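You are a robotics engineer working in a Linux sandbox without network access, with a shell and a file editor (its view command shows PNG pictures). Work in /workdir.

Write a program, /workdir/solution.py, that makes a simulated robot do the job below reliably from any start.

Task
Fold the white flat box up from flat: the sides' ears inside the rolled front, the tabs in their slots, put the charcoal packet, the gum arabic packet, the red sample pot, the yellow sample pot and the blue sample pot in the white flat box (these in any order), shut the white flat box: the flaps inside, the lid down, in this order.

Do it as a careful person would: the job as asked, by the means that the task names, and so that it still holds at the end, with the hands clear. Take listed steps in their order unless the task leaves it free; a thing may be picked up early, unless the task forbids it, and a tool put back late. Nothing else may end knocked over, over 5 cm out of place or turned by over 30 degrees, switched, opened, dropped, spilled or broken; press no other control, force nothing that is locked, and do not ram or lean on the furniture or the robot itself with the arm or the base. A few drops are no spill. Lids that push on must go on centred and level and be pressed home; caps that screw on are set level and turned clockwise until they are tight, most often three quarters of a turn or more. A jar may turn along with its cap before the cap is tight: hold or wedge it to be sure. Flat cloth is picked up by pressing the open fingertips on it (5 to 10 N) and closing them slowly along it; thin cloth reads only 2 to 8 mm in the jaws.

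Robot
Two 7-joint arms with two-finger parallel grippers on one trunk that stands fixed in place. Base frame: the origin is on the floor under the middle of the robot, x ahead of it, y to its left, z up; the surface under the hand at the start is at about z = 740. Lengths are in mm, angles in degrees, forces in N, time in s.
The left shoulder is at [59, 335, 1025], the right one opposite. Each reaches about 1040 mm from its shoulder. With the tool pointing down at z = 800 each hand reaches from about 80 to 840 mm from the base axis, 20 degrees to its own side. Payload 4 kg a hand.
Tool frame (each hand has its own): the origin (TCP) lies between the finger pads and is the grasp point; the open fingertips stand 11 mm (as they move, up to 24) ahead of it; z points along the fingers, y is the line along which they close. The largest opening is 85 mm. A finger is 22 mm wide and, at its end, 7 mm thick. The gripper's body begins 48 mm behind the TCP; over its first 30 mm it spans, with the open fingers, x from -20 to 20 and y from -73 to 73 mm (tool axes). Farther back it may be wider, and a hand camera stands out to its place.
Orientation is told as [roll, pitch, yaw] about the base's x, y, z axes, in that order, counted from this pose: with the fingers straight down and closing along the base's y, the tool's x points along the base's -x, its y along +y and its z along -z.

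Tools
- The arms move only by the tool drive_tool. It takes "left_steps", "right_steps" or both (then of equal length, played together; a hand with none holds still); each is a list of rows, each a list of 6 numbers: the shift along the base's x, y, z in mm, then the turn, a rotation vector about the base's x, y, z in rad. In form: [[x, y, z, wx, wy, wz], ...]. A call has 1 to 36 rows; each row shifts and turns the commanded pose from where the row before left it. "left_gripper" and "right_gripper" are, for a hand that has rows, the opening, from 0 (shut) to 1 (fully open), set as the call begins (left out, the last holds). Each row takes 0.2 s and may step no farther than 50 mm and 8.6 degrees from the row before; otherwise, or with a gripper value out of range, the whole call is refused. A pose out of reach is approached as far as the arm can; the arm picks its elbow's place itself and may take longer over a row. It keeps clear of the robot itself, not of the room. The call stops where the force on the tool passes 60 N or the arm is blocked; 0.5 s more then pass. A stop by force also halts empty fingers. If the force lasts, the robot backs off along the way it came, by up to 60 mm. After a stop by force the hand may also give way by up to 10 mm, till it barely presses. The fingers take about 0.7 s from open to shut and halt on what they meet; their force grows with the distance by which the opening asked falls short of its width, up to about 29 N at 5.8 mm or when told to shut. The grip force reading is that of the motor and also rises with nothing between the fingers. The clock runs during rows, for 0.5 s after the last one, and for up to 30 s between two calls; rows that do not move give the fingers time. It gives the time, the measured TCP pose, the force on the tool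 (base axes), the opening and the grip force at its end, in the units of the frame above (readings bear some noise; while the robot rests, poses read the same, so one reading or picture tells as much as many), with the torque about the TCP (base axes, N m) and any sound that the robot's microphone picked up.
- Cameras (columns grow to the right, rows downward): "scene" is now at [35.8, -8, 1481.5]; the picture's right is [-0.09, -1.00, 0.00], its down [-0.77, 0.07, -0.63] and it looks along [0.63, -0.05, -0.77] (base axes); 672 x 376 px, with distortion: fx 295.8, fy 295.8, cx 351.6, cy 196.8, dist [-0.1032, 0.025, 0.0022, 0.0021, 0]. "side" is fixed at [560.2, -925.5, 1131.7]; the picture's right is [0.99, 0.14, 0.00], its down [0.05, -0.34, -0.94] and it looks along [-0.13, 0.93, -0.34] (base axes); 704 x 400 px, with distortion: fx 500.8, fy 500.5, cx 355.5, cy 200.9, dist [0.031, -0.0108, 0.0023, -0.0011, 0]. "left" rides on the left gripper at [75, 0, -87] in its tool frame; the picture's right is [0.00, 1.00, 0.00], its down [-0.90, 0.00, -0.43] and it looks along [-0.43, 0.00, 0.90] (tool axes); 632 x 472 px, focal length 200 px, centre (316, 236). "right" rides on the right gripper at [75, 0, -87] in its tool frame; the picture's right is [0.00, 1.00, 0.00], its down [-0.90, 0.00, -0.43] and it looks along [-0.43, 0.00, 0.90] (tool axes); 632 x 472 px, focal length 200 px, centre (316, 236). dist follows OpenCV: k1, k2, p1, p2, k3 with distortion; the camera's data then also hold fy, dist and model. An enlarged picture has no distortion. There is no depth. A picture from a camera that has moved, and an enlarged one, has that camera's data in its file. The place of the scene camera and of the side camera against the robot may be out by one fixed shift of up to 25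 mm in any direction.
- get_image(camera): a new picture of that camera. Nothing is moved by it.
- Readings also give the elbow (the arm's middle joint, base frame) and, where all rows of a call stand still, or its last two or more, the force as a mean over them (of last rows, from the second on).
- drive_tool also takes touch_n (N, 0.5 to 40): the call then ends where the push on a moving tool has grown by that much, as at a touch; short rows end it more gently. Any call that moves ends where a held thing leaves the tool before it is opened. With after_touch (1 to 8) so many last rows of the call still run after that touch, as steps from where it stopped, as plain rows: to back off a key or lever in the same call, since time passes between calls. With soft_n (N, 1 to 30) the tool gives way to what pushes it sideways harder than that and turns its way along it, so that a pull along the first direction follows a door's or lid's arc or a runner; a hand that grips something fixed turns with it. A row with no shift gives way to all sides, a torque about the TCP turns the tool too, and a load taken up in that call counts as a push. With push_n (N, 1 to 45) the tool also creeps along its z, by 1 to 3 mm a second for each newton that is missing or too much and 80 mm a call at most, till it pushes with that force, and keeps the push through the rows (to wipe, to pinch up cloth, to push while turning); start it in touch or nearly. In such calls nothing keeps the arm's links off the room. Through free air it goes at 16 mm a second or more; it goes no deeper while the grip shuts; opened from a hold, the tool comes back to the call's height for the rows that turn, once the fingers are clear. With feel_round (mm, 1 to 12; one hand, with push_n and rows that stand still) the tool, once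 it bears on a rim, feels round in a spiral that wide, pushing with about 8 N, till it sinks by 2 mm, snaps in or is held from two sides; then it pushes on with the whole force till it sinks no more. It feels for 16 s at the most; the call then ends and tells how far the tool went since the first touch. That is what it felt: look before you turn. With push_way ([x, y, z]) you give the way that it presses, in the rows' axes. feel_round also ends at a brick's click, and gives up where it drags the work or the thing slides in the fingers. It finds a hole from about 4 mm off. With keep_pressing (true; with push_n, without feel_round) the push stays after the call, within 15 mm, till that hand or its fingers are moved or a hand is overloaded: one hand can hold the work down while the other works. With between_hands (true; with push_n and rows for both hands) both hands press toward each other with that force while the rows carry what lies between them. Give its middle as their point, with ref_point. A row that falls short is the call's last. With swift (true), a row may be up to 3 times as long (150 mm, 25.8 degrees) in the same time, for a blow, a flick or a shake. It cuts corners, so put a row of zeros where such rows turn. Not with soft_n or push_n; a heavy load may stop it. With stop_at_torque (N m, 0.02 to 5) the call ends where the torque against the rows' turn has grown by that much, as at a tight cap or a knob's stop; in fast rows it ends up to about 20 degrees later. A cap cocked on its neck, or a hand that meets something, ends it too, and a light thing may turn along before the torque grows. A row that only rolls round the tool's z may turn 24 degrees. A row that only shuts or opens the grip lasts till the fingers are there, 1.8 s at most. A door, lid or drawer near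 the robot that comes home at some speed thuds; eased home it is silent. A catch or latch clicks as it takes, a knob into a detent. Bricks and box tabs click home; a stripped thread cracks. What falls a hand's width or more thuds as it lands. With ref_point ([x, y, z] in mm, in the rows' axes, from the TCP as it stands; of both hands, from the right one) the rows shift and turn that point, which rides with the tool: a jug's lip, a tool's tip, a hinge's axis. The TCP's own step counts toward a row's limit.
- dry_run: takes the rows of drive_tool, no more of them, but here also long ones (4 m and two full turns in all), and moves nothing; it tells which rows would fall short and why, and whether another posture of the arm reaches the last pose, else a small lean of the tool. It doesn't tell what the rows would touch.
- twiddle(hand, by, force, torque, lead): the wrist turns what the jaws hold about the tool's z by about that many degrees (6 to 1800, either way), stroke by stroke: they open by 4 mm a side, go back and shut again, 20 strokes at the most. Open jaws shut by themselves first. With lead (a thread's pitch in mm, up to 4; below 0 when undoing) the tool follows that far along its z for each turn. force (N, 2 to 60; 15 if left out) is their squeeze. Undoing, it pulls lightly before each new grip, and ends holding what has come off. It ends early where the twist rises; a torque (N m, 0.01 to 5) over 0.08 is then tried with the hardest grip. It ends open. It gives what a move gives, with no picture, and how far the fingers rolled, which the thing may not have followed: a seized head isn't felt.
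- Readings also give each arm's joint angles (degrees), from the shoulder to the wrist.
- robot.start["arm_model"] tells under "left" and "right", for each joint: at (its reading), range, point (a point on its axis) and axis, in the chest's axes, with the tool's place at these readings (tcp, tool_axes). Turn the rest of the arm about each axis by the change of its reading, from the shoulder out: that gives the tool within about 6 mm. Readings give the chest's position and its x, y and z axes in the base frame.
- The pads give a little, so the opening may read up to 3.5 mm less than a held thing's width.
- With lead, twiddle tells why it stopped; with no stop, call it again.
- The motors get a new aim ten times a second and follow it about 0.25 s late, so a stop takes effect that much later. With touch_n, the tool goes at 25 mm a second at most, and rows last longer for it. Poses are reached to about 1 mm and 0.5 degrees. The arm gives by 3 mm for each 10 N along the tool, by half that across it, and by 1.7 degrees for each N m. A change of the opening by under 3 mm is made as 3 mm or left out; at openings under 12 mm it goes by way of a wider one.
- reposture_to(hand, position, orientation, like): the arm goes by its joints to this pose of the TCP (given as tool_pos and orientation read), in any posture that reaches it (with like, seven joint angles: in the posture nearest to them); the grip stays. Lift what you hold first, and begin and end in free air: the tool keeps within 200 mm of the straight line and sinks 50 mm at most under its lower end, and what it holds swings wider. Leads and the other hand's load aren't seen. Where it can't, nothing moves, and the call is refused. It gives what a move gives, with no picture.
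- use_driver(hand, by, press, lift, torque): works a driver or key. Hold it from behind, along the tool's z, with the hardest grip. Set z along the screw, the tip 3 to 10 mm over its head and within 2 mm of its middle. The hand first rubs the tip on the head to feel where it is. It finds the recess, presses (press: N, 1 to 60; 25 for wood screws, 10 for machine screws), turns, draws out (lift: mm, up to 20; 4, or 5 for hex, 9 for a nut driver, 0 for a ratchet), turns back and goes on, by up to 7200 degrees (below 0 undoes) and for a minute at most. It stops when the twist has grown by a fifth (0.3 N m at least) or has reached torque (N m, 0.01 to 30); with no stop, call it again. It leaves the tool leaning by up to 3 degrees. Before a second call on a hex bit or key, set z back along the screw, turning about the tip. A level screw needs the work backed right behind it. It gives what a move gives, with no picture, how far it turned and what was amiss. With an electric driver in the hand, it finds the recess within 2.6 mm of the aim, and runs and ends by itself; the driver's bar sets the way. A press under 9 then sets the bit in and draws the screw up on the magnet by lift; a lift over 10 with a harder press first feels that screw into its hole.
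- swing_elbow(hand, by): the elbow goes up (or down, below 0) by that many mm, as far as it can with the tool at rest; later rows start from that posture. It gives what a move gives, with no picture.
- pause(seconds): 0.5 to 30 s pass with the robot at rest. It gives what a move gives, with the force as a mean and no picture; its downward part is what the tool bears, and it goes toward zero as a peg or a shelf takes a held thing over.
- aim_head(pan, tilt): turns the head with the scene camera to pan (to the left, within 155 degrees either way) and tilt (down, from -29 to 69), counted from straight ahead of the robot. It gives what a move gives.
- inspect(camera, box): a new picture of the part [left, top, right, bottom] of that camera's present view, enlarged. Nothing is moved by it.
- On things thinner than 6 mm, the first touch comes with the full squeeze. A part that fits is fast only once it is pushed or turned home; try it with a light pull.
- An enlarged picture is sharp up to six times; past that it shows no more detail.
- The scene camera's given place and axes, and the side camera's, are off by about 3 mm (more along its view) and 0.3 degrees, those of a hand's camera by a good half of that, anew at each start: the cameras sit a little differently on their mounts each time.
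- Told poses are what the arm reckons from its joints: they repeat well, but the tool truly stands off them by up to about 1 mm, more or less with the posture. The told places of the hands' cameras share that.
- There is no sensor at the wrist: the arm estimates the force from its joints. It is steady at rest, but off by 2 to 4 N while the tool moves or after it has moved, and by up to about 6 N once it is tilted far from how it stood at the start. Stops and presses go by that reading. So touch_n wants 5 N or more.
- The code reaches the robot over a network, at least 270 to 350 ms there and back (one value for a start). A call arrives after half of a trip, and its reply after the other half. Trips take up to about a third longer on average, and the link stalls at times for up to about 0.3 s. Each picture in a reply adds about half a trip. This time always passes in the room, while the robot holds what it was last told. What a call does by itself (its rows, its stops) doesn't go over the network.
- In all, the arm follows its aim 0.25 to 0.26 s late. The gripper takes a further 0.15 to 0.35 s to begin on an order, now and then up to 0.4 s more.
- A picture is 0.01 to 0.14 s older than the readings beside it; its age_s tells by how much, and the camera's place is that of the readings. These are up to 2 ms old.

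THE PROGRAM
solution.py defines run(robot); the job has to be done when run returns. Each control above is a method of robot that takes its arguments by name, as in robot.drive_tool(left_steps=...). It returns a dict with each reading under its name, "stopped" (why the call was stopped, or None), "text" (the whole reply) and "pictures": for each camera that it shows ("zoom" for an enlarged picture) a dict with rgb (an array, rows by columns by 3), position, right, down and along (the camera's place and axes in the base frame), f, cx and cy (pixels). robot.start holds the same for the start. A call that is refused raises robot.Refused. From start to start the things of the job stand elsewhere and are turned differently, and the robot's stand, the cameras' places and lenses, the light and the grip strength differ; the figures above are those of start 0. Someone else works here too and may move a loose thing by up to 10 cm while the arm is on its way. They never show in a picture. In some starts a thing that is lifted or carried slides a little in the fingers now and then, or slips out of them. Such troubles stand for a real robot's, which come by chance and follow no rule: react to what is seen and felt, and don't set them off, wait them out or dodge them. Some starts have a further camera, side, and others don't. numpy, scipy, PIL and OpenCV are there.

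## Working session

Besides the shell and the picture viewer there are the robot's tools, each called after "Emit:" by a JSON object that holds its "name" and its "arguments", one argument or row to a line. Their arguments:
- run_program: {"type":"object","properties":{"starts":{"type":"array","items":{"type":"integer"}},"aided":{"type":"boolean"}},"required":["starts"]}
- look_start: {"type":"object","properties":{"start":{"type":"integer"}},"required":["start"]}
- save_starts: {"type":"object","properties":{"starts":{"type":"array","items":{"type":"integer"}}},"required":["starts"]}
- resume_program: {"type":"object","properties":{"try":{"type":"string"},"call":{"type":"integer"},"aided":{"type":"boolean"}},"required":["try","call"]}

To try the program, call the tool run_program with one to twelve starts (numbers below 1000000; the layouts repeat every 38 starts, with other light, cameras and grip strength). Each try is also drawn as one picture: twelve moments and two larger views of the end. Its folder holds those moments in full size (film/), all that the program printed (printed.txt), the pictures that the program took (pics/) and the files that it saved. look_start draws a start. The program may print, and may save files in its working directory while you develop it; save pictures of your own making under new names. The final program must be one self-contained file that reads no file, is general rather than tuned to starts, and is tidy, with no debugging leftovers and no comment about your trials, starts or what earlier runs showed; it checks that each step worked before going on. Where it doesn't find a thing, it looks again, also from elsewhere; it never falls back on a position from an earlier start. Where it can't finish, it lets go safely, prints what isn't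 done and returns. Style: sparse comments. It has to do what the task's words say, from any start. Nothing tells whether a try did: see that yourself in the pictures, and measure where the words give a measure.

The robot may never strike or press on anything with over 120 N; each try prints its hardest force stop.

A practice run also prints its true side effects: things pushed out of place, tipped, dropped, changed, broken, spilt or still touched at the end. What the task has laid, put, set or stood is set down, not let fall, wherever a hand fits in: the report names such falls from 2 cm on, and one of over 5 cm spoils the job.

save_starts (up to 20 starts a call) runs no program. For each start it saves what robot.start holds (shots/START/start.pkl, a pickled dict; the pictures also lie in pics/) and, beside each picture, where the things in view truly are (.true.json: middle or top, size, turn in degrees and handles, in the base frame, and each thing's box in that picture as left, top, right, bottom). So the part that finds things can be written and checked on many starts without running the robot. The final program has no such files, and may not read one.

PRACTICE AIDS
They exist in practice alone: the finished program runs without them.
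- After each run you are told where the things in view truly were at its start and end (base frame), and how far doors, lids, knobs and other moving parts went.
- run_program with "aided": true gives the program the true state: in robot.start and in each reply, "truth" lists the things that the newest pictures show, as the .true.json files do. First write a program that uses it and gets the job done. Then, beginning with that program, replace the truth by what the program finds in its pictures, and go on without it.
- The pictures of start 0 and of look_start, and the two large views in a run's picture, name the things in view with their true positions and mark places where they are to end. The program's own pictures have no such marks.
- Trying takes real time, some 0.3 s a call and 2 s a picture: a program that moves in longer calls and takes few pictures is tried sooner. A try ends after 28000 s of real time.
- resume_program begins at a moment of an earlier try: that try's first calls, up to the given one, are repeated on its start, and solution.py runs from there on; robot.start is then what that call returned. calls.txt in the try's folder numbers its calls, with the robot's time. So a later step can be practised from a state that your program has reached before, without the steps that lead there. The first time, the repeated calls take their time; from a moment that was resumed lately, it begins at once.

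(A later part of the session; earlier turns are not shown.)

```bash
cd /workdir; cat src/a_base.py src/b_see.py
```

```text
"""Folds a die-cut mailer box up from flat, packs it and shuts it.

Box frame: origin under the middle of the box's floor, Y toward the rolled
front (the robot's left), X across the box (away from the robot), z up.
"""
import re
from collections import namedtuple

import cv2
import numpy as np
from scipy.optimize import least_squares
from scipy.spatial.transform import Rotation

TABLE = 740.0
CARD = 2.8
UP = np.array([0.0, 0.0, 1.0])
DOWNWARD = np.diag([-1.0, 1.0, -1.0])
HANDS = ('left', 'right')
SHOULDER = {'left': np.array([59.0, 335.0, 1025.0]), 'right': np.array([59.0, -335.0, 1025.0])}
WRIST = 310.0
REACH = 712.0


class Failed(Exception):
    pass


class Blocked(Failed):
    pass


class Slipped(Failed):
    pass


def vec(*values):
    return np.array(values, float)


def sind(angle):
    return np.sin(np.radians(angle))


def cosd(angle):
    return np.cos(np.radians(angle))


def turn(axis, angle):
    return cv2.Rodrigues(np.radians(angle) * np.asarray(axis, float))[0]


def rx(angle):
    return turn((1, 0, 0), angle)


def ry(angle):
    return turn((0, 1, 0), angle)


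def rz(angle):
    return turn(UP, angle)


def lean(toward, angle):
    return turn(np.cross(UP, toward), angle)


def tip_ahead(width):
    """How far the fingertips stand ahead of the TCP at this opening."""
    return np.sqrt(57.15 ** 2 - (width / 2 - 5.6) ** 2) - 33.2


def both_sides(half):
    return half + [(-x, y) for x, y in reversed(half)]


def make_panels():
    """name: (parent, a point of its crease, the way out from the crease, flat outline)."""
    panels = {
        'floor': (None, None, None, both_sides([(89, 76.5), (89, -76.5)])),
        'front': ('floor', (0, 76.5), (0, 1), both_sides([(89, 127.6), (89, 76.5)])),
        'top': ('front', (0, 127.6), (0, 1), both_sides([(86, 134.6), (86, 127.6)])),
        'inner': ('top', (0, 134.6), (0, 1),
                  both_sides([(31, 183), (33, 186), (64, 186), (66, 183), (84.5, 183), (84.5, 134.6)])),
        'back': ('floor', (0, -76.5), (0, -1), both_sides([(89, -76.5), (89, -127.5)])),
        'lid': ('back', (0, -127.5), (0, -1), both_sides([(84.5, -127.5), (84.5, -270.6)])),
        'flap': ('lid', (0, -270.6), (0, -1), both_sides([(80, -270.6), (69, -313)])),
    }
    side = [(89, 73.2), (140.3, 73.2), (140.3, -73.2), (89, -73.2)]
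    ear = [(92, 73.2), (92, 131.2), (129, 131.2), (139, 111), (139, 73.2)]
    wing = [(84.5, -133), (94, -138), (105, -146), (116, -158), (124, -170), (128, -181), (128, -248), (84.5, -264)]
    for name, sx in (('near', -1), ('far', 1)):
        panels[name + ' side'] = ('floor', (sx * 89, 0), (sx, 0), np.array(side) * (sx, 1))
        panels[name + ' wing'] = ('lid', (sx * 84.5, 0), (sx, 0), np.array(wing) * (sx, 1))
        for end, sy in (('front', 1), ('back', -1)):
            panels[f'{name} {end} ear'] = (name + ' side', (0, sy * 73.2), (0, sy), np.array(ear) * (sx, sy))
    return {name: (*rest, np.array(outline, float)) for name, (*rest, outline) in panels.items()}


PANELS = make_panels()

# size and label: length, width (, height); rim: colour round the label; slot: x, y and the
# hand's yaw in the box; pinch: the fingertips' height over the thing's foot
Good = namedtuple('Good', 'hand size label rim slot pinch')
GOODS = {
    'gum arabic packet': Good('right', (62, 40, 20), (56, 32), 'green', (44, -32, 90), 7),
    'charcoal packet': Good('right', (100, 34, 18), (90, 27), 'black', (-25, 26, 180), 6),
    'blue sample pot': Good('left', (41, 41, 31), (23.5, 23.5), 'blue', (-55, -26.5, 180), 17),
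    'red sample pot': Good('left', (41, 41, 31), (23.5, 23.5), 'red', (-6, -26.5, 180), 17),
    'yellow sample pot': Good('left', (41, 41, 31), (23.5, 23.5), 'yellow', (55, 24.5, 180), 21),
}
BOARD = 8.0
BOARD_SIZE = {'left': (240, 100), 'right': (240, 120)}


class Frame:
    """An upright frame on the table."""

    def __init__(self, x, y, yaw):
        self.place = vec(x, y, yaw)
        self.origin = vec(x, y, TABLE)
        self.axes = rz(yaw)

    def point(self, x, y, z=0.0):
        return self.origin + self.axes @ vec(x, y, z)

    def local(self, point):
        return (point - self.origin) @ self.axes

    def pose(self, x, y, z, attitude, width=0.0, finger=0):
        """The TCP's pose that puts the fingertips' middle (or one finger's inner edge) at a point."""
        axes = self.axes @ attitude @ DOWNWARD
        return self.point(x, y, z) - axes @ vec(0, finger * width / 2, tip_ahead(width)), axes

    def tip(self, pose, width=0.0, finger=0):
        return self.local(pose[0] + pose[1] @ vec(0, finger * width / 2, tip_ahead(width)))


class Box(Frame):
    """The box's place and the angles of its creases."""

    def __init__(self, x, y, yaw, angles=None):
        super().__init__(x, y, yaw)
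        self.angles = dict(angles or {})

    def bent(self, angles):
        return Box(*self.place, {**self.angles, **angles})

    def placements(self):
        """Each panel's rotation and shift, from flat coordinates on its mid-plane to the base frame."""
        placed = {}
        for name, (parent, crease, out, _) in PANELS.items():
            if parent is None:
                placed[name] = self.axes, self.point(0, 0, CARD / 2)
                continue
            axes, shift = placed[parent]
            bend = turn((out[1], -out[0], 0), self.angles.get(name, 0.0))
            pivot = vec(*crease, 0)
            placed[name] = axes @ bend, shift + axes @ (pivot - bend @ pivot)
        return placed


def dense(outline, spacing, inset=0.0):
    """Points along a closed outline, and the number of the edge that each lies on."""
    points, edges = [], []
    for k, (a, b) in enumerate(zip(outline, np.roll(outline, -1, 0))):
        length = np.linalg.norm(b - a)
        if length > 2 * inset:
            along = np.linspace(inset, length - inset, int((length - 2 * inset) / spacing) + 2)
            points.append(a + np.outer(along / length, b - a))
            edges += [k] * len(along)
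    return np.concatenate(points), np.array(edges)


class Map:
    """A grid of cells on a level plane."""

    def __init__(self, middle, half, cell=2.0, z=TABLE):
        self.cell = cell
        self.corner = np.asarray(middle[:2], float) - half
        self.shape = tuple(int(2 * h / cell) + 1 for h in np.broadcast_to(half, 2))
        xy = self.corner + cell * np.stack(np.indices(self.shape), -1)
        self.points = np.dstack([xy, np.full(self.shape, z)])

    def fill(self, polygons):
        mask = np.zeros(self.shape, np.uint8)
        for polygon in polygons:
            cells = np.clip((polygon - self.corner) / self.cell, -4000, 4000)
            cv2.fillPoly(mask, [np.round(cells[:, ::-1] * 16).astype(np.int32)], 1, shift=4)
        return mask

    def read(self, layer, xy):
        cells = np.clip(np.round((xy - self.corner) / self.cell).astype(int), 0, np.array(self.shape) - 1)
        return layer[cells[..., 0], cells[..., 1]]

    def grown(self, mask, by):
        size = 2 * int(abs(by) / self.cell + 0.5) + 1
        disc = cv2.getStructuringElement(cv2.MORPH_ELLIPSE, (size, size))
        return (cv2.dilate if by > 0 else cv2.erode)(mask, disc)


class View:
    """One picture, its camera, and the balls that stand for the arms in it."""

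    def __init__(self, camera, picture, balls, error):
        self.camera, self.picture, self.balls = camera, picture, balls
        self.rgb = np.asarray(picture['rgb'], np.float32)
        self.error = error
        self.eye, self.axes = self.mounted(error)

    def mounted(self, error):
        axes = np.column_stack([self.picture[k] for k in ('right', 'down', 'along')])
        return self.picture['position'] + axes @ error[:3], axes @ cv2.Rodrigues(np.radians(error[3:]))[0]

    def pixels(self, points):
        seen = (points - self.eye) @ self.axes
        depth = np.maximum(seen[..., 2], 1e-3)
        x, y = np.clip(seen[..., 0] / depth, -2, 2), np.clip(seen[..., 1] / depth, -2, 2)
        lens = self.picture
        if lens.get('dist') is not None:
            k1, k2, p1, p2, k3 = lens['dist'][:5]
            r2 = x * x + y * y
            gain = 1 + r2 * (k1 + r2 * (k2 + r2 * k3))
            x, y = x * gain + 2 * p1 * x * y + p2 * (r2 + 2 * x * x), y * gain + p1 * (r2 + 2 * y * y) + 2 * p2 * x * y
        return np.stack([lens['cx'] + lens['f'] * x, lens['cy'] + lens.get('fy', lens['f']) * y], -1)

    def colours(self, points):
        """The colours at a grid of points; black outside the picture."""
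        uv = (self.pixels(points) - 0.5).astype(np.float32)
        return cv2.remap(self.rgb, uv[..., 0], uv[..., 1], cv2.INTER_LINEAR)

    def shows(self, points):
        uv = self.pixels(points)
        inside = ((uv > 2) & (uv < np.array(self.rgb.shape[1::-1]) - 2)).all(-1)
        rays = (points - self.eye).astype(np.float32)
        rays /= np.linalg.norm(rays, axis=-1, keepdims=True)
        to_balls = self.balls[:, :3] - self.eye
        tangent = np.sqrt(np.maximum((to_balls ** 2).sum(1) - self.balls[:, 3] ** 2, 1))
        return inside & (rays @ (to_balls / tangent[:, None]).T.astype(np.float32) < 1).all(-1)

    def cast(self, points, eye=None):
        """Where the lines of sight through these points meet the table."""
        eye = self.eye if eye is None else eye
        return eye[:2] + (points[..., :2] - eye[:2]) * (eye[2] - TABLE) / np.maximum(eye[2] - points[..., 2:], 1)

    def faces(self, box):
        """For each panel, the outline of its face toward the camera: flat, and cast on the table."""
        faces = {}
        for name, (axes, shift) in box.placements().items():
            outline = PANELS[name][3]
            flat = np.c_[outline, np.full(len(outline), np.sign((self.eye - shift) @ axes[:, 2]) * CARD / 2)]
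            faces[name] = flat, self.cast(flat @ axes.T + shift)
        return faces

    def silhouette(self, box, grid):
        return grid.fill([cast for _, cast in self.faces(box).values()])

    def spread(self, grid):
        self.grid = grid
        self.map = self.colours(grid.points)
        self.open = self.shows(grid.points)

    def match(self, box, turns):
        """The place where the box's silhouette best covers what is white."""
        blue = self.map[..., 2]
        low, high = np.percentile(blue[self.open], (45, 95))
        white = np.clip(3 * (blue - low) / (high - low + 1) - 1, -1, 1) * self.open
        white = np.pad(white[::2, ::2], 40).astype(np.float32)
        best = (-np.inf, box)
        for by in turns:
            turned = Box(*box.place + (0, 0, by), box.angles)
            corners = np.concatenate([cast for _, cast in self.faces(turned).values()])
            low, high = corners.min(0), corners.max(0)
            patch = Map((low + high) / 2, (high - low) / 2 + 24, 2 * self.grid.cell)
            mask = self.silhouette(turned, patch)
            scores = cv2.matchTemplate(white, (2.0 * mask - patch.grown(mask, 24)).astype(np.float32), cv2.TM_CCORR)
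            cell = np.array(np.unravel_index(scores.argmax(), scores.shape)) - 40
            if scores.max() > best[0]:
                shift = self.grid.corner + cell * patch.cell - patch.corner
                best = scores.max(), Box(*turned.place + (*shift, 0), box.angles)
        return best[1]

    def learn_colours(self, box):
        """Samples card and wood round the box; False where too little of either shows."""
        mask = self.silhouette(box, self.grid)
        card = self.map[self.open & (self.grid.grown(mask, -6) > 0)]
        wood = self.map[self.open & (self.grid.grown(mask, 40) > self.grid.grown(mask, 10))]
        if min(len(card), len(wood)) < 200:
            return False
        self.dark = 0.3 * np.percentile(wood[:, 0], 70)
        self.card_tint, self.wood_tint = (np.percentile(c[:, 2] / (c[:, 0] + 1), q) for c, q in ((card, 65), (wood, 40)))
        self.level = np.percentile(wood[:, 0], 60)
        return self.card_tint > self.wood_tint + 0.08

    def whiteness(self, rgb):
        """About 1 on card and 0 on wood, whatever the shade."""
        return (rgb[..., 2] / (rgb[..., 0] + 1) - self.wood_tint) / (self.card_tint - self.wood_tint)

    def evidence(self, table):
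        """The map as +1 on card, -1 on wood and 0 where neither can be told."""
        x = self.grid.points[..., 0]
        known = self.open & (self.map[..., 0] > self.dark) & (x > table[0]) & (x < table[1])
        return np.clip(4 * (self.whiteness(self.map) - 0.4), -1, 1) * known

    def edges(self, box, search):
        """Finds the silhouette's edges near where the model has them."""
        grid, faces, placed = self.grid, self.faces(box), box.placements()
        mask = grid.fill([cast for _, cast in faces.values()])
        names, flats, spots, normals = [], [], [], []
        for name, (flat, cast) in faces.items():
            points, edge = dense(flat, 6.0, 4.0)
            run = np.roll(cast, -1, 0) - cast
            way = np.sign(cv2.contourArea(cast.astype(np.float32), True))
            normal = way * run[:, ::-1] * (1, -1) / (np.linalg.norm(run, axis=1, keepdims=True) + 1e-6)
            names += [name] * len(points)
            flats.append(points)
            spots.append(self.cast(points @ placed[name][0].T + placed[name][1]))
            normals.append(normal[edge])
        names, flats, spots, normals = np.array(names), np.vstack(flats), np.vstack(spots), np.vstack(normals)
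        outer = grid.read(mask, spots - 5 * normals) > 0
        for out in (4, 8, 12):
            outer &= grid.read(mask, spots + out * normals) == 0
        outer &= grid.read(self.open, spots - 4 * normals) & grid.read(self.open, spots + 4 * normals)
        names, flats, spots, normals = names[outer], flats[outer], spots[outer], normals[outer]
        if not outer.any():
            return Edges(self, names, flats, np.zeros((0, 3)), normals, normals)

        steps = np.arange(-search - 4, search + 4.1, 0.5)
        lines = spots[:, None] + steps[:, None] * normals[:, None]
        along = normals[:, None, ::-1] * (1, -1)
        rgb = np.mean([self.colours(np.dstack([lines + side * along, np.full(lines.shape[:2], TABLE)]))
                       for side in (-2, -1, 0, 1, 2)], 0)
        contrast = (rgb[..., 2] - self.wood_tint * rgb[..., 0]) / (self.level * (self.card_tint - self.wood_tint))
        offsets = np.arange(-8, 9)
        drop = cv2.filter2D(contrast.astype(np.float32), -1, (-offsets * np.exp(-offsets ** 2 / 12.5) / 6.1)[None])
        peak = drop[:, 8:-8].argmax(1) + 8
        rows = np.arange(len(peak))
        before, at, after = (drop[rows, peak + k] for k in (-1, 0, 1))
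        good = (at > 0.1) & (at >= before) & (at >= after)
        good &= (self.whiteness(rgb[rows, peak - 7]) > 0.3) & (self.whiteness(rgb[rows, peak + 8]) < 0.45)
        found = steps[peak] + 0.25 * (before - after) / np.minimum(before - 2 * at + after, -1e-6)
        rays = (np.c_[spots + found[:, None] * normals, np.full(len(spots), TABLE)] - self.eye) @ self.axes
        return Edges(self, names[good], flats[good], rays[good], normals[good], normals)

    def label(self, good, middle, half, foot):
        """The frame of a thing, from its white label, if it stands at the height foot; None if it is not seen."""
        grid = Map(middle, half, 1.0 if np.max(half) > 90 else 0.5, TABLE + foot + good.size[2])
        white = cv2.GaussianBlur(self.colours(grid.points).min(-1), (0, 0), 0.6 / grid.cell)
        unshaded = white / (cv2.GaussianBlur(white, (0, 0), 4 / grid.cell) + 1)
        masks = [white > level * white.max() for level in np.linspace(0.25, 0.9, 9)]
        masks += [unshaded > level for level in (0.68, 0.76, 0.84, 0.92)]
        roundish = good.label[0] == good.label[1]
        best = (0.2, None)
        for mask in masks:
            outlines, nesting = cv2.findContours(mask.astype(np.uint8), cv2.RETR_CCOMP, cv2.CHAIN_APPROX_NONE)
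            for outline, (*_, parent) in zip(outlines, nesting[0] if outlines else []):
                if parent >= 0 or len(outline) * grid.cell < 2 * good.label[1]:
                    continue
                hull = cv2.convexHull(grid.corner.astype(np.float32) + grid.cell * outline[:, 0, ::-1].astype(np.float32))
                centre, (length, width), yaw = cv2.minAreaRect(hull)
                if length < width:
                    length, width, yaw = width, length, yaw + 90
                fill = cv2.contourArea(hull) / (length * width + 1e-6)
                misfit = max(np.abs(vec(length, width) + grid.cell - good.label).max() / good.label[1],
                             2 * abs(fill - (0.79 if roundish else 0.97)))
                if misfit < best[0] and self.rimmed(good, Frame(*centre, yaw), grid.points[0, 0, 2]):
                    if roundish:
                        moments = cv2.moments(hull - np.float32(centre))
                        centre = centre + vec(moments['m10'], moments['m01']) / moments['m00']
                    best = misfit, Frame(*centre, yaw)
        return best[1]

    def rimmed(self, good, frame, z):
        """Whether what lies round a label has the colour of this thing."""
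        def ring(by):
            if good.label[0] == good.label[1]:
                xy = np.array([(cosd(a), sind(a)) for a in range(0, 360, 10)]) * (good.label[0] / 2 + 1.4 * by)
            else:
                xy = dense(np.array(both_sides([(1, 1), (1, -1)])) * good.label / 2, 4)[0]
                xy = xy * (1 + 2 * by / np.array(good.label))
            return self.colours((np.c_[xy, np.full(len(xy), z - TABLE)] @ frame.axes.T + frame.origin)[None])[0]

        red, green, blue = (np.minimum(ring(2), ring(3.5)) / (np.percentile(ring(-3), 75, axis=0) + 1)).T
        return {'red': (green < 0.55 * red) & (blue < 0.55 * red),
                'yellow': (green >= 0.55 * red) & (green < 1.15 * red) & (blue < 0.52 * green),
                'blue': (blue > 1.3 * green) & (blue > 1.5 * red),
                'green': (red < 0.66) & (green > 1.02 * red),
                'black': red < 0.66}[good.rim].mean() > 0.6


class Edges:
    """Points of the model's outline, and the lines of sight on which a view shows them."""

    def __init__(self, view, names, flats, rays, normals, sought):
        self.view, self.flats, self.rays, self.normals, self.sought = view, flats, rays, normals, sought
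        self.groups = {name: names == name for name in set(names)}

    def misses(self, placed, error):
        eye, axes = self.view.mounted(error)
        points = np.zeros_like(self.flats)
        for name, rows in self.groups.items():
            points[rows] = self.flats[rows] @ placed[name][0].T + placed[name][1]
        return ((self.view.cast(eye + self.rays @ axes.T, eye) - self.view.cast(points, eye)) * self.normals).sum(1)


def softened(misses):
    return np.sign(misses) * np.sqrt(np.log1p(misses ** 2))
```

```bash
cd /workdir; cat src/c_arms.py src/d_sight.py
```

```text
class Arms:
    """Moves the hands along ways of poses; a pose is the TCP's place and the tool's axes."""

    def __init__(self, robot):
        self.robot = robot
        self.now = robot.start
        self.clicks = 0
        self.aim = {hand: self.measured(hand) for hand in HANDS}

    def call(self, control, **arguments):
        try:
            reply = getattr(self.robot, control)(**arguments)
        except self.robot.Refused as refusal:
            raise Blocked(f'{control} was refused: {refusal}')
        if 'left_tool_pos' in reply:
            self.now = reply
        self.clicks += ''.join(re.findall(r'heard: .*', reply['text'])).count('click')
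        return reply

    def measured(self, hand):
        axes = Rotation.from_euler('xyz', self.now[hand + '_orientation'], degrees=True).as_matrix()
        return np.array(self.now[hand + '_tool_pos'], float), axes @ DOWNWARD

    def force(self, hand):
        return np.array(self.now[hand + '_contact_force'], float)

    def width(self, hand):
        return self.now[hand + '_grip_width']

    def sync(self, hand):
        """Counts later moves from where the hand truly is, which takes its lag out of them."""
        self.aim[hand] = self.measured(hand)

    @staticmethod
    def row(start, end):
        return np.r_[end[0] - start[0], Rotation.from_matrix(end[1] @ start[1].T).as_rotvec()]

    def subdivide(self, ways, step, swing):
        paths = {hand: [self.aim[hand]] for hand in ways}
        for k in range(max(map(len, ways.values()))):
            legs = {hand: self.row(paths[hand][-1], way[min(k, len(way) - 1)]) for hand, way in ways.items()}
            count = int(np.ceil(max(max(np.linalg.norm(leg[:3]) / step, np.degrees(np.linalg.norm(leg[3:])) / swing, 1)
                                    for leg in legs.values()) - 1e-6))
            for hand, leg in legs.items():
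                place, axes = paths[hand][-1]
                paths[hand] += [(place + leg[:3] * part, Rotation.from_rotvec(leg[3:] * part).as_matrix() @ axes)
                                for part in np.arange(1, count + 1) / count]
        return {hand: path[1:] for hand, path in paths.items()}

    def drive(self, ways, grips, step=30, swing=8, wait=0, carrying=False, **options):
        ways = {hand: way if isinstance(way, list) else [way] for hand, way in ways.items()}
        paths = self.subdivide({hand: way + way[-1:] * wait for hand, way in ways.items()}, step, swing)
        options.update({hand + '_gripper': min(grip / 85, 1.0) for hand, grip in grips.items() if grip is not None})
        while any(paths.values()):
            for hand, path in paths.items():
                poses = [self.aim[hand]] + path[:36]
                options[hand + '_steps'] = [self.row(*pair).round(5).tolist() for pair in zip(poses, poses[1:])]
                self.aim[hand] = poses[-1]
            reply = self.call('drive_tool', **options)
            stop, done = reply['stopped'], 36
            for hand in paths:
                if stop or 'push_n' in options or np.linalg.norm(self.measured(hand)[0] - self.aim[hand][0]) > 14:
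                    self.sync(hand)
            if stop and 'left the tool' in stop:
                if carrying:
                    raise Slipped('it slipped out of the fingers')
                row = re.search(r'row (\d+)', stop)
                done = int(row.group(1)) - 1 if row else 36
            elif stop and 'touch_n' in options:
                break
            elif stop:
                raise Blocked(stop)
            paths = {hand: path[done:] for hand, path in paths.items()}
            if stop:
                paths = self.subdivide(paths, step * 1.01, swing * 1.01)
        return reply

    def go(self, hand, way, grip=None, **options):
        return self.drive({hand: way}, {hand: grip}, **options)

    def both(self, left, right, grips=(None, None), **options):
        return self.drive({'left': left, 'right': right}, dict(zip(HANDS, grips)), **options)

    def grip(self, hand, width, wait=2):
        return self.go(hand, self.aim[hand], width, wait=wait)

    def raised(self, hand, by):
        place, axes = self.aim[hand]
        return place + UP * by, axes

    def repose(self, hand, pose):
        """Goes to a pose by the joints, with the elbow outward and the wrist far from its stops."""
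        place, axes = pose
        outward = 1 if hand == 'left' else -1
        bearing = outward * np.degrees(np.arctan2(*(place - axes[:, 2] * WRIST - SHOULDER[hand])[1::-1]))
        yaw = (outward * np.degrees(np.arctan2(-axes[1, 0], -axes[0, 0])) + 45) % 360 - 45
        orientation = Rotation.from_matrix(axes @ DOWNWARD).as_euler('xyz', degrees=True)
        try:
            self.call('reposture_to', hand=hand, position=place.tolist(), orientation=orientation.tolist(),
                      like=[-bearing - 28, 40, -42, 80, 25, 66, float(np.clip(158 + bearing - yaw, -170, 170))])
        except Blocked:
            self.go(hand, pose, step=45)
        self.sync(hand)

    def balls(self, camera):
        """Balls (x, y, z, radius) that cover what a camera may see of the arms."""
        covers = []
        for hand in HANDS:
            (place, axes), width = self.measured(hand), self.width(hand)
            parts = [(0, side * (width / 2 + 7), tip_ahead(width) - z, 16) for side in (-1, 1) for z in (8, 24, 40)]
            parts += [(0, side * (0.3 * width + 26), -45, 22) for side in (-1, 1)]
            parts += [(0, y, -68, 24) for y in (-42, 0, 42)]
            if hand != camera:
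                parts += [(0, 0, z, 50) for z in range(-100, -330, -35)]
                parts += [(80, 0, -100, 32), (45, 0, -135, 40), (-55, 0, -110, 32)]
                elbow = np.array(self.now[hand + '_elbow'], float)
                links = np.r_[np.linspace(SHOULDER[hand], elbow, 11), np.linspace(elbow, place - axes[:, 2] * WRIST, 9)]
                covers.append(np.c_[links, np.full(len(links), 60)])
            parts = np.array(parts, float)
            covers.append(np.c_[place + parts[:, :3] @ axes.T, parts[:, 3]])
        return np.vstack(covers)


class Sight:
    """Takes pictures and reads the box, the table and the goods from them."""

    DOUBT = {'scene': vec(15, 15, 15, 0.3, 0.3, 0.3), 'left': vec(2, 2, 2, 0.2, 0.2, 0.2),
             'right': vec(2, 2, 2, 0.2, 0.2, 0.2)}

    def __init__(self, arms):
        self.arms = arms
        self.errors = {camera: np.zeros(6) for camera in self.DOUBT}
        self.table = (0.0, 2000.0)
        self.overview = None

    def view(self, camera, middle=None, half=None):
        """A new picture; for the head's camera, enlarged on the part round a point if one is given."""
        if middle is None or camera != 'scene':
            picture = self.arms.call('get_image', camera=camera)['pictures'][camera]
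        else:
            corners = [(x * half[0], y * half[1], z) for x in (-1, 1) for y in (-1, 1) for z in (0, 60)]
            uv, size = self.overview.pixels(middle + np.array(corners)), np.array(self.overview.rgb.shape[1::-1])
            frame = np.r_[np.clip(uv.min(0), 0, size - 60), np.clip(uv.max(0), 60, size)].astype(int)
            picture = self.arms.call('inspect', camera=camera, box=frame.tolist())['pictures']['zoom']
        return View(camera, picture, self.arms.balls(camera), self.errors[camera])

    def views_of(self, box, hands):
        middle = box.point(0, -65)
        views = [self.view('scene', middle, (230, 330))] + [self.view(hand) for hand in hands]
        for view in views:
            view.spread(Map(middle, (290, 380)))
        return views

    def fit(self, views, box):
        """Fits the box's place and its raised creases to the edges; also gives the share of edges that agree."""
        views = [view for view in views if view.learn_colours(box)]
        if not views:
            return box, 0.0
        loose = [name for name, angle in box.angles.items() if angle]
        expected = np.r_[box.place, [box.angles[name] for name in loose]]
        doubt = np.r_[20, 20, 5, np.full(len(loose), 2.0)]

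        def shaped(values):
            return Box(*values[:3], dict(zip(loose, values[3:])))

        def misses(values):
            placed = shaped(values).placements()
            return np.concatenate([found.misses(placed, found.view.error) for found in edges])

        values = expected
        for search, scale in ((12, 3.0), (4, 1.0)):
            edges = [view.edges(shaped(values), search) for view in views]
            values = least_squares(lambda v: np.r_[softened(misses(v) / scale), softened((v - expected) / doubt / 3) * 3],
                                   values, ftol=1e-4, max_nfev=12).x
        fitted = shaped(values)
        agreeing = np.vstack([found.normals for found in edges])[np.abs(misses(values)) < 2]
        sought = np.vstack([found.sought for found in edges])
        weights = [((normals @ fitted.axes[:2, :2]) ** 2).sum(0) for normals in (agreeing, sought)]
        return fitted, (weights[0] / (weights[1] + 4)).min()

    def locate(self, views, box):
        found, share = self.fit(views, box)
        if share < 0.6:
            elsewhere, other_share = self.fit(views, views[0].match(box, range(-40, 41, 4)))
            if other_share > share + 0.1:
                return elsewhere, other_share
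        return found, share

    def angle(self, views, box, crease, angles):
        """The angle of a crease that the silhouettes bear out; where they leave it open, the one expected."""
        views = [(view, view.evidence(self.table)) for view in views if view.learn_colours(box)]
        angles = np.r_[box.angles.get(crease, 0.0), angles]
        scores = np.array([sum((evidence * view.silhouette(box.bent({crease: angle}), view.grid)).sum()
                               for view, evidence in views) for angle in angles])
        return angles[np.argmax(scores - np.minimum(4 * np.abs(angles - angles[0]), 80))]

    def calibrate(self, looks):
        """Finds how each camera sits on its mount, from looks at the flat blank with the hands turned two ways."""
        places, edges = [], []
        for views, guess in looks:
            for view in views:
                box = view.match(guess, range(-4, 5, 2))
                if view.learn_colours(box):
                    found = view.edges(self.fit([view], box)[0], 8)
                    if len(found.rays) > max(50, 0.6 * len(found.sought)):
                        edges.append((len(places), found))
            places.append(guess.place)
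        if {found.view.camera for _, found in edges} != set(self.DOUBT):
            raise Failed('the flat box is not seen by all cameras')
        doubt = np.concatenate(list(self.DOUBT.values()))

        def split(values):
            return dict(zip(self.DOUBT, values[:18].reshape(3, 6))), values[18:].reshape(-1, 3)

        def misses(values, weigh):
            errors, places = split(values)
            placed = [Box(*place).placements() for place in places]
            data = np.concatenate([found.misses(placed[k], errors[found.view.camera]) for k, found in edges])
            return np.r_[weigh(data) / 2.5, values[:18] / doubt]

        values = np.r_[np.zeros(18), np.ravel(places)]
        for weigh in (np.positive, softened):
            values = least_squares(misses, values, args=(weigh,), ftol=1e-5, max_nfev=20).x
        self.errors, places = split(values)
        return Box(*places[-1])

    def find_table(self, view, box):
        """The x of the table's near and far edges."""
        grid = Map(box.origin, (400, 450))
        rgb = view.colours(grid.points)
        clear = view.shows(grid.points) & (grid.grown(view.silhouette(box, grid), 10) == 0)
        warmth = np.array([np.median(row[keep, :2].sum(1) - 2 * row[keep, 2]) if keep.sum() > 40 else 0.0
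                           for row, keep in zip(rgb, clear)])
        middle = len(warmth) // 2
        off = np.r_[True, warmth[1:-1] < 0.7 * np.median(warmth[middle - 50:middle + 50]), True]
        ends = np.flatnonzero(off[:middle])[-1], middle + np.flatnonzero(off[middle:])[0]
        self.table = tuple(grid.corner[0] + grid.cell * np.array(ends))
```

```bash
cd /workdir; cat src/e_plan.py; sed -n 1,330p src/f_job.py
```

```text
# What a step needs of the box's place: where each wrist goes, and where fingers come down on the table.
Need = namedtuple('Need', 'left right spots')
NEEDS = {
    'front': Need([(150, 28, 315), (125, 100, 335), (0, 290, 300), (70, 190, 330)], [(0, -55, 275)],
                  [(153, 28), (70, 196)]),
    'back ears': Need([(0, 73, 350)], [(125, -90, 340)], []),
    'packing': Need([(55, 25, 430)], [(44, -32, 420), (-25, 26, 420)], []),
    'far wing': Need([(0, -20, 280)], [(138, -222, 315)], [(141, -222), (0, -175)]),
    'near wing': Need([(0, -20, 280)], [], [(-141, -222), (0, -175)]),
    'flap': Need([(0, -20, 280)], [(25, -325, 315)], [(25, -326), (0, -175)]),
    'shutting': Need([(55, 25, 430)], [(44, -32, 420), (-25, 26, 420)], [(0, -290)]),
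}


class Room:
    """Tells where on the table the box can stand for a step."""

    def __init__(self, table, obstacles):
        self.table = table
        self.obstacles = obstacles

    @staticmethod
    def carried(places, points):
        c, s = cosd(places[:, 2:]), sind(places[:, 2:])
        x, y = np.asarray(points, float)[:, :2].T
        return np.stack([places[:, :1] + c * x - s * y, places[:, 1:2] + s * x + c * y], -1)

    def clearance(self, xy):
        gaps = []
        for frame, size in self.obstacles:
            out = np.abs((xy - frame.origin[:2]) @ frame.axes[:2, :2]) - np.array(size) / 2
            gaps.append(np.linalg.norm(np.maximum(out, 0), axis=-1) + np.minimum(out.max(-1), 0))
        return np.min(gaps, 0)

    def on_table(self, xy):
        return np.minimum(xy[..., 0] - self.table[0], self.table[1] - xy[..., 0]).min(-1)

    @staticmethod
    def footprint(box):
        placed = Box(0, 0, 0, box.angles).placements()
        points = np.vstack([np.c_[flat, np.zeros(len(flat))] @ placed[name][0].T + placed[name][1]
                            for name, (*_, outline) in PANELS.items() for flat in [dense(outline, 25)[0]]])
        return points[(np.abs(points[:, 0]) > 80) | (points[:, 1] > 60) | (points[:, 1] < -260)]

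    def slack(self, places, step):
        """By how many mm these places meet a step's needs."""
        need = NEEDS[step]
        slacks = [self.on_table(self.carried(places, PANELS['floor'][3])) + 15, 2 * (30 - np.abs(places[:, 2]))]
        for hand, wrists in zip(HANDS, need):
            if wrists:
                level = np.linalg.norm(self.carried(places, wrists) - SHOULDER[hand][:2], axis=-1)
                slacks.append(REACH - np.hypot(level, TABLE + np.array(wrists)[:, 2] - SHOULDER[hand][2]).max(-1))
        if need.spots:
            spots = self.carried(places, need.spots)
            slacks += [self.clearance(spots).min(-1) - 16, self.on_table(spots) - 14]
        return np.min(slacks, 0)

    def better_place(self, box, steps):
        """None if the box stands well for the first step; else a place for it and for as many of the rest as can be."""
        here = box.place[None]
        if self.slack(here, steps[0])[0] >= 0:
            return None
        places = here + np.mgrid[-160:121:8, -120:161:8, -45:46:5].reshape(3, -1).T
        first = self.slack(places, steps[0])
        keep = np.argsort(-first)[:max(500, (first > 0).sum())]
        places, first = places[keep], first[keep]
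        merit = 4 * np.minimum(first, 10) - 0.04 * np.linalg.norm(places - here, axis=1) - 0.15 * np.abs(places[:, 2])
        for k, step in enumerate(steps[1:]):
            merit += 0.9 ** k * np.interp(self.slack(places, step), (-60, -1, 5, 12), (-16, -10, 0, 1))
        footprint = self.footprint(box)
        wanted = np.minimum(np.linspace(self.clearance(self.carried(here, footprint)).min() - 2, 30, 9), 4)
        for k in np.argsort(-merit)[:600]:
            if first[k] > self.slack(here, steps[0])[0] + 4 and (
                    self.clearance(self.carried(np.linspace(box.place, places[k], 9), footprint)).min(-1) >= wanted).all():
                return places[k]
        return None


HOLDING = {'left': rx(-30) @ rz(180), 'right': rx(30) @ rz(-90)}
SIDES = {'near': -1, 'far': 1}
LATCHED = {'front': 90, 'top': 82, 'inner': 98, 'near side': 89, 'far side': 89,
           'near front ear': 90, 'far front ear': 90}
WALLS = [((-89, 0), (3, 153)), ((89, 0), (3, 153)), ((0, 73), (178, 10)), ((-60, -74), (58, 5)), ((60, -74), (58, 5))]
CARRY = 70

# thing: its frame, turned as the hand is; along: how far from its middle it is taken
Grasp = namedtuple('Grasp', 'thing along tilt opening')


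def loaded(hand, pose, force):
    """The pose to ask for so that the yielding arm presses down at this one with that force."""
    place, axes = pose
    outward = (place - SHOULDER[hand]) * (1, 1, 0)
    return place - force * (0.5 * UP + 0.2 * outward / np.linalg.norm(outward)), axes


def outer_finger(attitude, out):
    """Which finger (+1 or -1 along the tool's y) stands farther along a direction."""
    return np.sign((attitude @ DOWNWARD)[:, 1] @ out)


def on_lid(back, lid, along, off=0.0):
    """Y and z of a point on the lid, or off it toward its inner side, at these crease angles."""
    def way(angle):
        return vec(-cosd(angle), sind(angle))
    return vec(-76.5, CARD / 2) + 51 * way(back) + along * way(back + lid) + off * way(back + lid + 90)


class Job:

    def __init__(self, robot):
        self.arms = Arms(robot)
        self.sight = Sight(self.arms)
        self.box = None
        self.boards = []
        self.goods = {}
        self.holder = None
        self.carrier = None

    def insist(self, what, attempt, *arguments):
        """Makes up to four attempts at a step, each of which checks its own result."""
        for _ in range(4):
            try:
                if attempt(*arguments):
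                    return
            except (Blocked, Slipped) as trouble:
                print(f'{what}: {trouble}')
                self.let_go()
        raise Failed(f'could not {what}')

    def let_go(self):
        """Sets down what is carried, eases the grips and lifts both hands."""
        arms = self.arms
        for hand in HANDS:
            if hand == self.holder:
                continue
            arms.sync(hand)
            if hand == self.carrier:
                self.carrier = None
                arms.go(hand, arms.raised(hand, -150), touch_n=6)
            arms.grip(hand, max(arms.width(hand) + 8, 20))
            arms.go(hand, arms.raised(hand, max(TABLE + 140 - arms.aim[hand][0][2], 10)), step=20)
            arms.sync(hand)
        self.release()

    # Looking

    def stand_back(self, hand):
        side = 1 if hand == 'left' else -1
        self.arms.go(hand, self.arms.raised(hand, max(TABLE + 230 - self.arms.aim[hand][0][2], 1)), step=45)
        self.arms.repose(hand, (vec(560, side * 260, TABLE + 290), self.arms.aim[hand][1]))

    def look(self, *hands, crease=None, lowest=0):
        """Finds the box anew and, if one is named, the angle of a crease; gives the views."""
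        for attempt in range(3):
            views = self.sight.views_of(self.box, HANDS if attempt else hands)
            box, share = self.sight.locate(views, self.box)
            if crease:
                angle = self.sight.angle(views, box, crease, np.arange(lowest, 111, 4.0))
                if angle != box.angles.get(crease, 0.0):
                    box, share = self.sight.locate(views, box.bent({crease: angle}))
            if share > 0.38:
                self.box = box
                return views
            for hand in HANDS:
                if attempt and hand != self.holder:
                    self.stand_back(hand)
        raise Failed('the box is not where it can be seen')

    def has_moved(self):
        before = self.box
        self.look()
        return np.abs((self.box.place - before.place) * (1, 1, 2)).max() > 9

    def crease(self, name, expected, *hands, lowest=0):
        """Looks at a crease that has just been worked; gives its angle."""
        self.box = self.box.bent({name: expected})
        self.look(*hands, crease=name, lowest=lowest)
        return self.box.angles.get(name, 0.0)

    def survey(self):
        arms, sight = self.arms, self.sight
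        arms.call('aim_head', pan=0, tilt=54)
        looks = []
        for yaw, x, z in ((0, 570, 300), (180, 590, 280)):
            for hand, side in zip(HANDS, (1, -1)):
                arms.repose(hand, (vec(x, side * 180, TABLE + z), rz(yaw) @ DOWNWARD))
            arms.both(arms.aim['left'], arms.aim['right'], grips=(0, 0), wait=3)
            sight.overview = sight.view('scene')
            sight.overview.spread(Map((600, 0), (380, 600)))
            box = sight.overview.match(Box(600, 0, 0), range(-60, 61, 4))
            looks.append((sight.views_of(box, HANDS), box))
        self.box = sight.calibrate(looks)
        sight.overview = sight.view('scene')
        sight.find_table(sight.overview, self.box)
        self.find_goods(GOODS)
        for hand in HANDS:
            places = np.array([self.goods[name].place for name, good in GOODS.items() if good.hand == hand])
            along = np.linalg.svd(places[:, :2] - places[:, :2].mean(0))[2][0]
            self.boards.append((Frame(*places[:, :2].mean(0), np.degrees(np.arctan2(*along[::-1]))), BOARD_SIZE[hand]))

    def find_goods(self, names):
        """Finds these things anywhere on the table, from the head and, where need be, from the hands."""
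        missing = set(names)
        for attempt in range(3):
            for hand, y in (('left', 310), ('right', -390), ('left', 0), ('right', 0)):
                sought = [name for name in missing if GOODS[name].hand == hand]
                if not sought:
                    continue
                middle = vec(np.mean(self.sight.table), self.box.origin[1] + y, TABLE)
                half = np.ptp(self.sight.table) / 2 + 20, 300
                if attempt:
                    self.stand_back(hand)
                if attempt == 2:
                    self.arms.repose(hand, (middle + (-60, 0, 240), rz(180) @ DOWNWARD))
                view = self.sight.view(hand if attempt == 2 else 'scene', middle, half)
                for name in sought:
                    found = view.label(GOODS[name], middle, half, BOARD)
                    if found:
                        self.goods[name] = found
                        missing.remove(name)
                if attempt == 2:
                    self.stand_back(hand)
        if missing:
            raise Failed('not found: ' + ', '.join(sorted(missing)))

    # Holding and shifting the box

    def hold(self, hand, x, y, preload=(0, 0)):
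        """Pins the card to the table with a closed, leaning hand, drawn against the push that is to come."""
        arms, attitude = self.arms, HOLDING[hand]
        z = 3 + 10 * abs(attitude[2, 0])
        self.release()
        for _ in range(3):
            arms.go(hand, self.box.pose(x, y, 85, attitude), 0, step=45)
            if self.has_moved():
                continue
            arms.go(hand, self.box.pose(x, y, z + 4, attitude))
            arms.sync(hand)
            arms.go(hand, loaded(hand, self.box.pose(x, y, z + 3, attitude), 36), step=6)
            self.holder = hand
            for shift in {(0, 0): 0, tuple(preload): 0}:
                place, axes = arms.aim[hand]
                arms.go(hand, (place + self.box.axes @ vec(*shift, 0), axes), wait=2,
                        push_n=36, push_way=[0, 0, -1], keep_pressing=True)
            if not self.has_moved():
                return
            self.release()
        raise Failed('the box does not stay in its place')

    def release(self):
        if self.holder:
            hand, self.holder = self.holder, None
            place, axes = self.arms.aim[hand]
            self.arms.go(hand, [(place + UP * 25, axes), (place + UP * 85, axes),
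                                (place + UP * 40 - axes[:, 2] * 110, axes)])
            self.arms.sync(hand)

    def pinch(self, x, y, attitude, thickness):
        """Takes a standing wall in the left hand."""
        arms = self.arms
        arms.go('left', self.box.pose(x, y, 85, attitude, 40), 40, step=45)
        self.look()
        arms.go('left', [self.box.pose(x, y, z, attitude, 40) for z in (70, 22)])
        arms.go('left', self.box.pose(x, y, 22, attitude, thickness), 0, wait=2)
        return abs(arms.width('left') - thickness) < 2.5

    def unpinch(self):
        self.arms.grip('left', 34)
        self.arms.go('left', self.arms.raised('left', 70))

    def make_room(self, step):
        """Slides the box, by a standing wall, to where the hands can do this step and, if may be, the later ones."""
        steps = list(NEEDS)[list(NEEDS).index(step):]
        steps, grasp = (steps[:1], (-89, 20, rz(270), CARD)) if step == 'front' else (steps, (0, 73, rz(180), 9.7))
        room = Room(self.sight.table, self.boards + [(thing, GOODS[name].size[:2]) for name, thing in self.goods.items()])
        if room.better_place(self.box, steps) is None:
            return True
        self.release()
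        self.arms.go('right', (self.box.point(0, -220, 150), self.arms.aim['right'][1]), step=45)
        if not self.pinch(*grasp):
            self.unpinch()
            return False
        place = room.better_place(self.box, steps)
        if place is not None:
            way = [Frame(*between).pose(*grasp[:2], 22, *grasp[2:]) for between in np.linspace(self.box.place, place, 5)]
            self.arms.go('left', way[1:], step=14, swing=3, wait=1)
            self.box = Box(*place, self.box.angles)
        self.unpinch()
        return not self.has_moved()

    # Folding

    def pry(self, hand, at, out, length, force):
        """Lifts a flat panel by pushing on its edge; gives how far the edge lies from where it was seen."""
        arms = self.arms
        inward = -self.box.axes @ out
        for more in (0, 2, 4):
            pushing = dict(push_way=inward.tolist(), push_n=force + more)
            arms.go(hand, at(length + 9, 8))
            arms.sync(hand)
            arms.go(hand, at(length + 6, -1.5), step=5)
            arms.go(hand, at(length - 7, -1.5), step=4.5, wait=2, **pushing)
            place, axes = arms.aim[hand]
            arms.go(hand, [(place + inward * (length - np.sqrt(length ** 2 - z ** 2)) + UP * (z + 2), axes)
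                           for z in np.arange(0, 0.66 * length, 2.2)], **pushing)
            bearing = -arms.force(hand) @ inward
            arms.go(hand, at(length + 10, arms.aim[hand][0][2] - at(length, 0)[0][2]), step=12)
            arms.sync(hand)
            if bearing > 4.5:
                return (at(length, 0)[0] - place) @ inward
        return 0.0

    def fold(self, hand, name, along, length, yaw, to, radius, press=0, width=60, force=14):
        """Swings a panel over with the outer finger; with press, flat down, so that it stays upright afterwards."""
        arms = self.arms
        out = vec(*PANELS[name][2], 0)
        crease = vec(*PANELS[name][1], 0) + along * np.abs(out[[1, 0, 2]])
        attitude = lean(out, 5.5) @ rz(yaw)

        def at(r, z):
            return self.box.pose(*crease + out * r + UP * z, attitude, width, outer_finger(attitude, out))

        def arc(angle):
            return at(radius * cosd(angle) - 1.6 * sind(angle), 1.4 + radius * sind(angle) + 1.1 * cosd(angle))

        arms.go(hand, at(length + 10, 85), width, step=45)
        if self.box.angles.get(name, 0) < 15:
            crease += out * self.pry(hand, at, out, length, force)
        way = [at(length + 8, 2), at(length - 5, 2)]
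        way += [at(length * cosd(a) - 7, length * sind(a) - 5) for a in (15, 25, 35, 45)]
        way += [at(length * cosd(60) - 5, length * sind(60) - 10), at(length * cosd(75) - 3, radius)]
        way += [arc(a) for a in np.linspace(90, to, int((to - 90) / 15) + 2)]
        if press:
            way += [loaded(hand, arc(a), f) for a, f in ((145, 15), (155, 20), (161, press))]
        arms.go(hand, way, step=10, wait=2)
        way = [arc(a) for a in np.arange(to + (15 if press else -20), 85, -25)]
        arms.go(hand, way + [at(6 if press else 24, radius + 8), at(8 if press else 30, length + 35)], step=20)

    def raise_side(self, side):
        sx = SIDES[side]
        self.arms.repose('left', self.box.pose(sx * 110, 130, 120, rz(270)))
        self.hold('right', 0, -48, (5 * sx, 0))
        self.fold('left', side + ' side', 28, 51.3, 270, 132, 38, press=27)
        self.box = self.box.bent({side + ' front ear': -35, side + ' back ear': -35})
        if self.crease(side + ' side', 82, 'left') > 72:
            return True
        self.box = self.box.bent({side + ' front ear': 0, side + ' back ear': 0})
        return False

    def tuck_ear(self, hand, side, end):
        """Sweeps an ear in with one finger and squeezes it against its side, so that it stays square."""
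        arms, sx, sy = self.arms, SIDES[side], 1 if end == 'front' else -1
        attitude = rz(-90 * sy)
        finger = -outer_finger(attitude, vec(sx, 0, 0))

        def at(x, y, z=22, width=34):
            return self.box.pose(sx * x, sy * y, z, attitude, width, finger)

        def arc(angle, z=22):
            normal = vec(cosd(angle), sind(angle))
            x, y = vec(97, 73.2) + 36 * vec(-sind(angle), cosd(angle)) + (np.abs(normal) @ (8, 11) + 1.4) * normal
            return at(x, y, z)

        arms.go(hand, arc(-70, 85), 34, step=45)
        arms.go(hand, arc(-70))
        arms.go(hand, [arc(a) for a in range(-50, 71, 20)] + [at(68, 40)], step=16)
        arms.go(hand, at(71, 40, width=20), 20, wait=2)
        arms.go(hand, [at(70, 60, width=20), at(69, 100, width=20), at(69, 100, 85, 20)], step=20)
        return self.crease(f'{side} {end} ear', 86, hand, lowest=-60) > 64

    def tuck_front_ear(self, side):
        if not self.holder:
            self.hold('right', 0, -48)
        return self.tuck_ear('left', side, 'front')

    def tuck_back_ear(self, side):
        if abs(self.arms.width('left') - 9.7) > 2.5 and not self.pinch(0, 73, rz(180), 9.7):
            self.unpinch()
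            return False
        self.look()
        return self.tuck_ear('right', side, 'back')

    def crease_top(self):
        """Bends the front's outer part up beforehand, so that it leads into the box when the front is raised."""
        arms, out = self.arms, vec(0, 1, 0)
        self.release()
        arms.repose('left', self.box.pose(70, 220, 110, rz(180)))
        if self.box.angles.get('top', 0) < 25:
            self.hold('right', -12, 100, (0, 3))
            self.fold('left', 'top', 70, 55.4, 180, 90, 38, width=48, force=10)
            self.box = self.box.bent({'top': 35})
        arms.go('left', self.box.pose(20, 210, 90, lean(out, 20) @ rz(180)), 0)
        self.hold('right', 0, -36)

        def at(y, z, slant):
            return self.box.pose(0, y, z, lean(out, slant) @ rz(180))

        def arc(angle, slant, gap=8):
            return at(128.5 + 40 * cosd(angle) + gap * sind(angle), 2.5 + 40 * sind(angle) - 1.4 * cosd(angle), slant)

        arms.go('left', [at(205, 50, 20), at(195, 18, 20)], 0)
        arms.go('left', [at(165, 22, 20), arc(80, 20), arc(100, 20), arc(120, 16), arc(134, 12)], step=14, wait=1)
        arms.go('left', [arc(110, 10, 11), arc(75, 10, 15), at(165, 80, 10)], step=20)
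        return self.crease('top', 64, 'left') > 52
```

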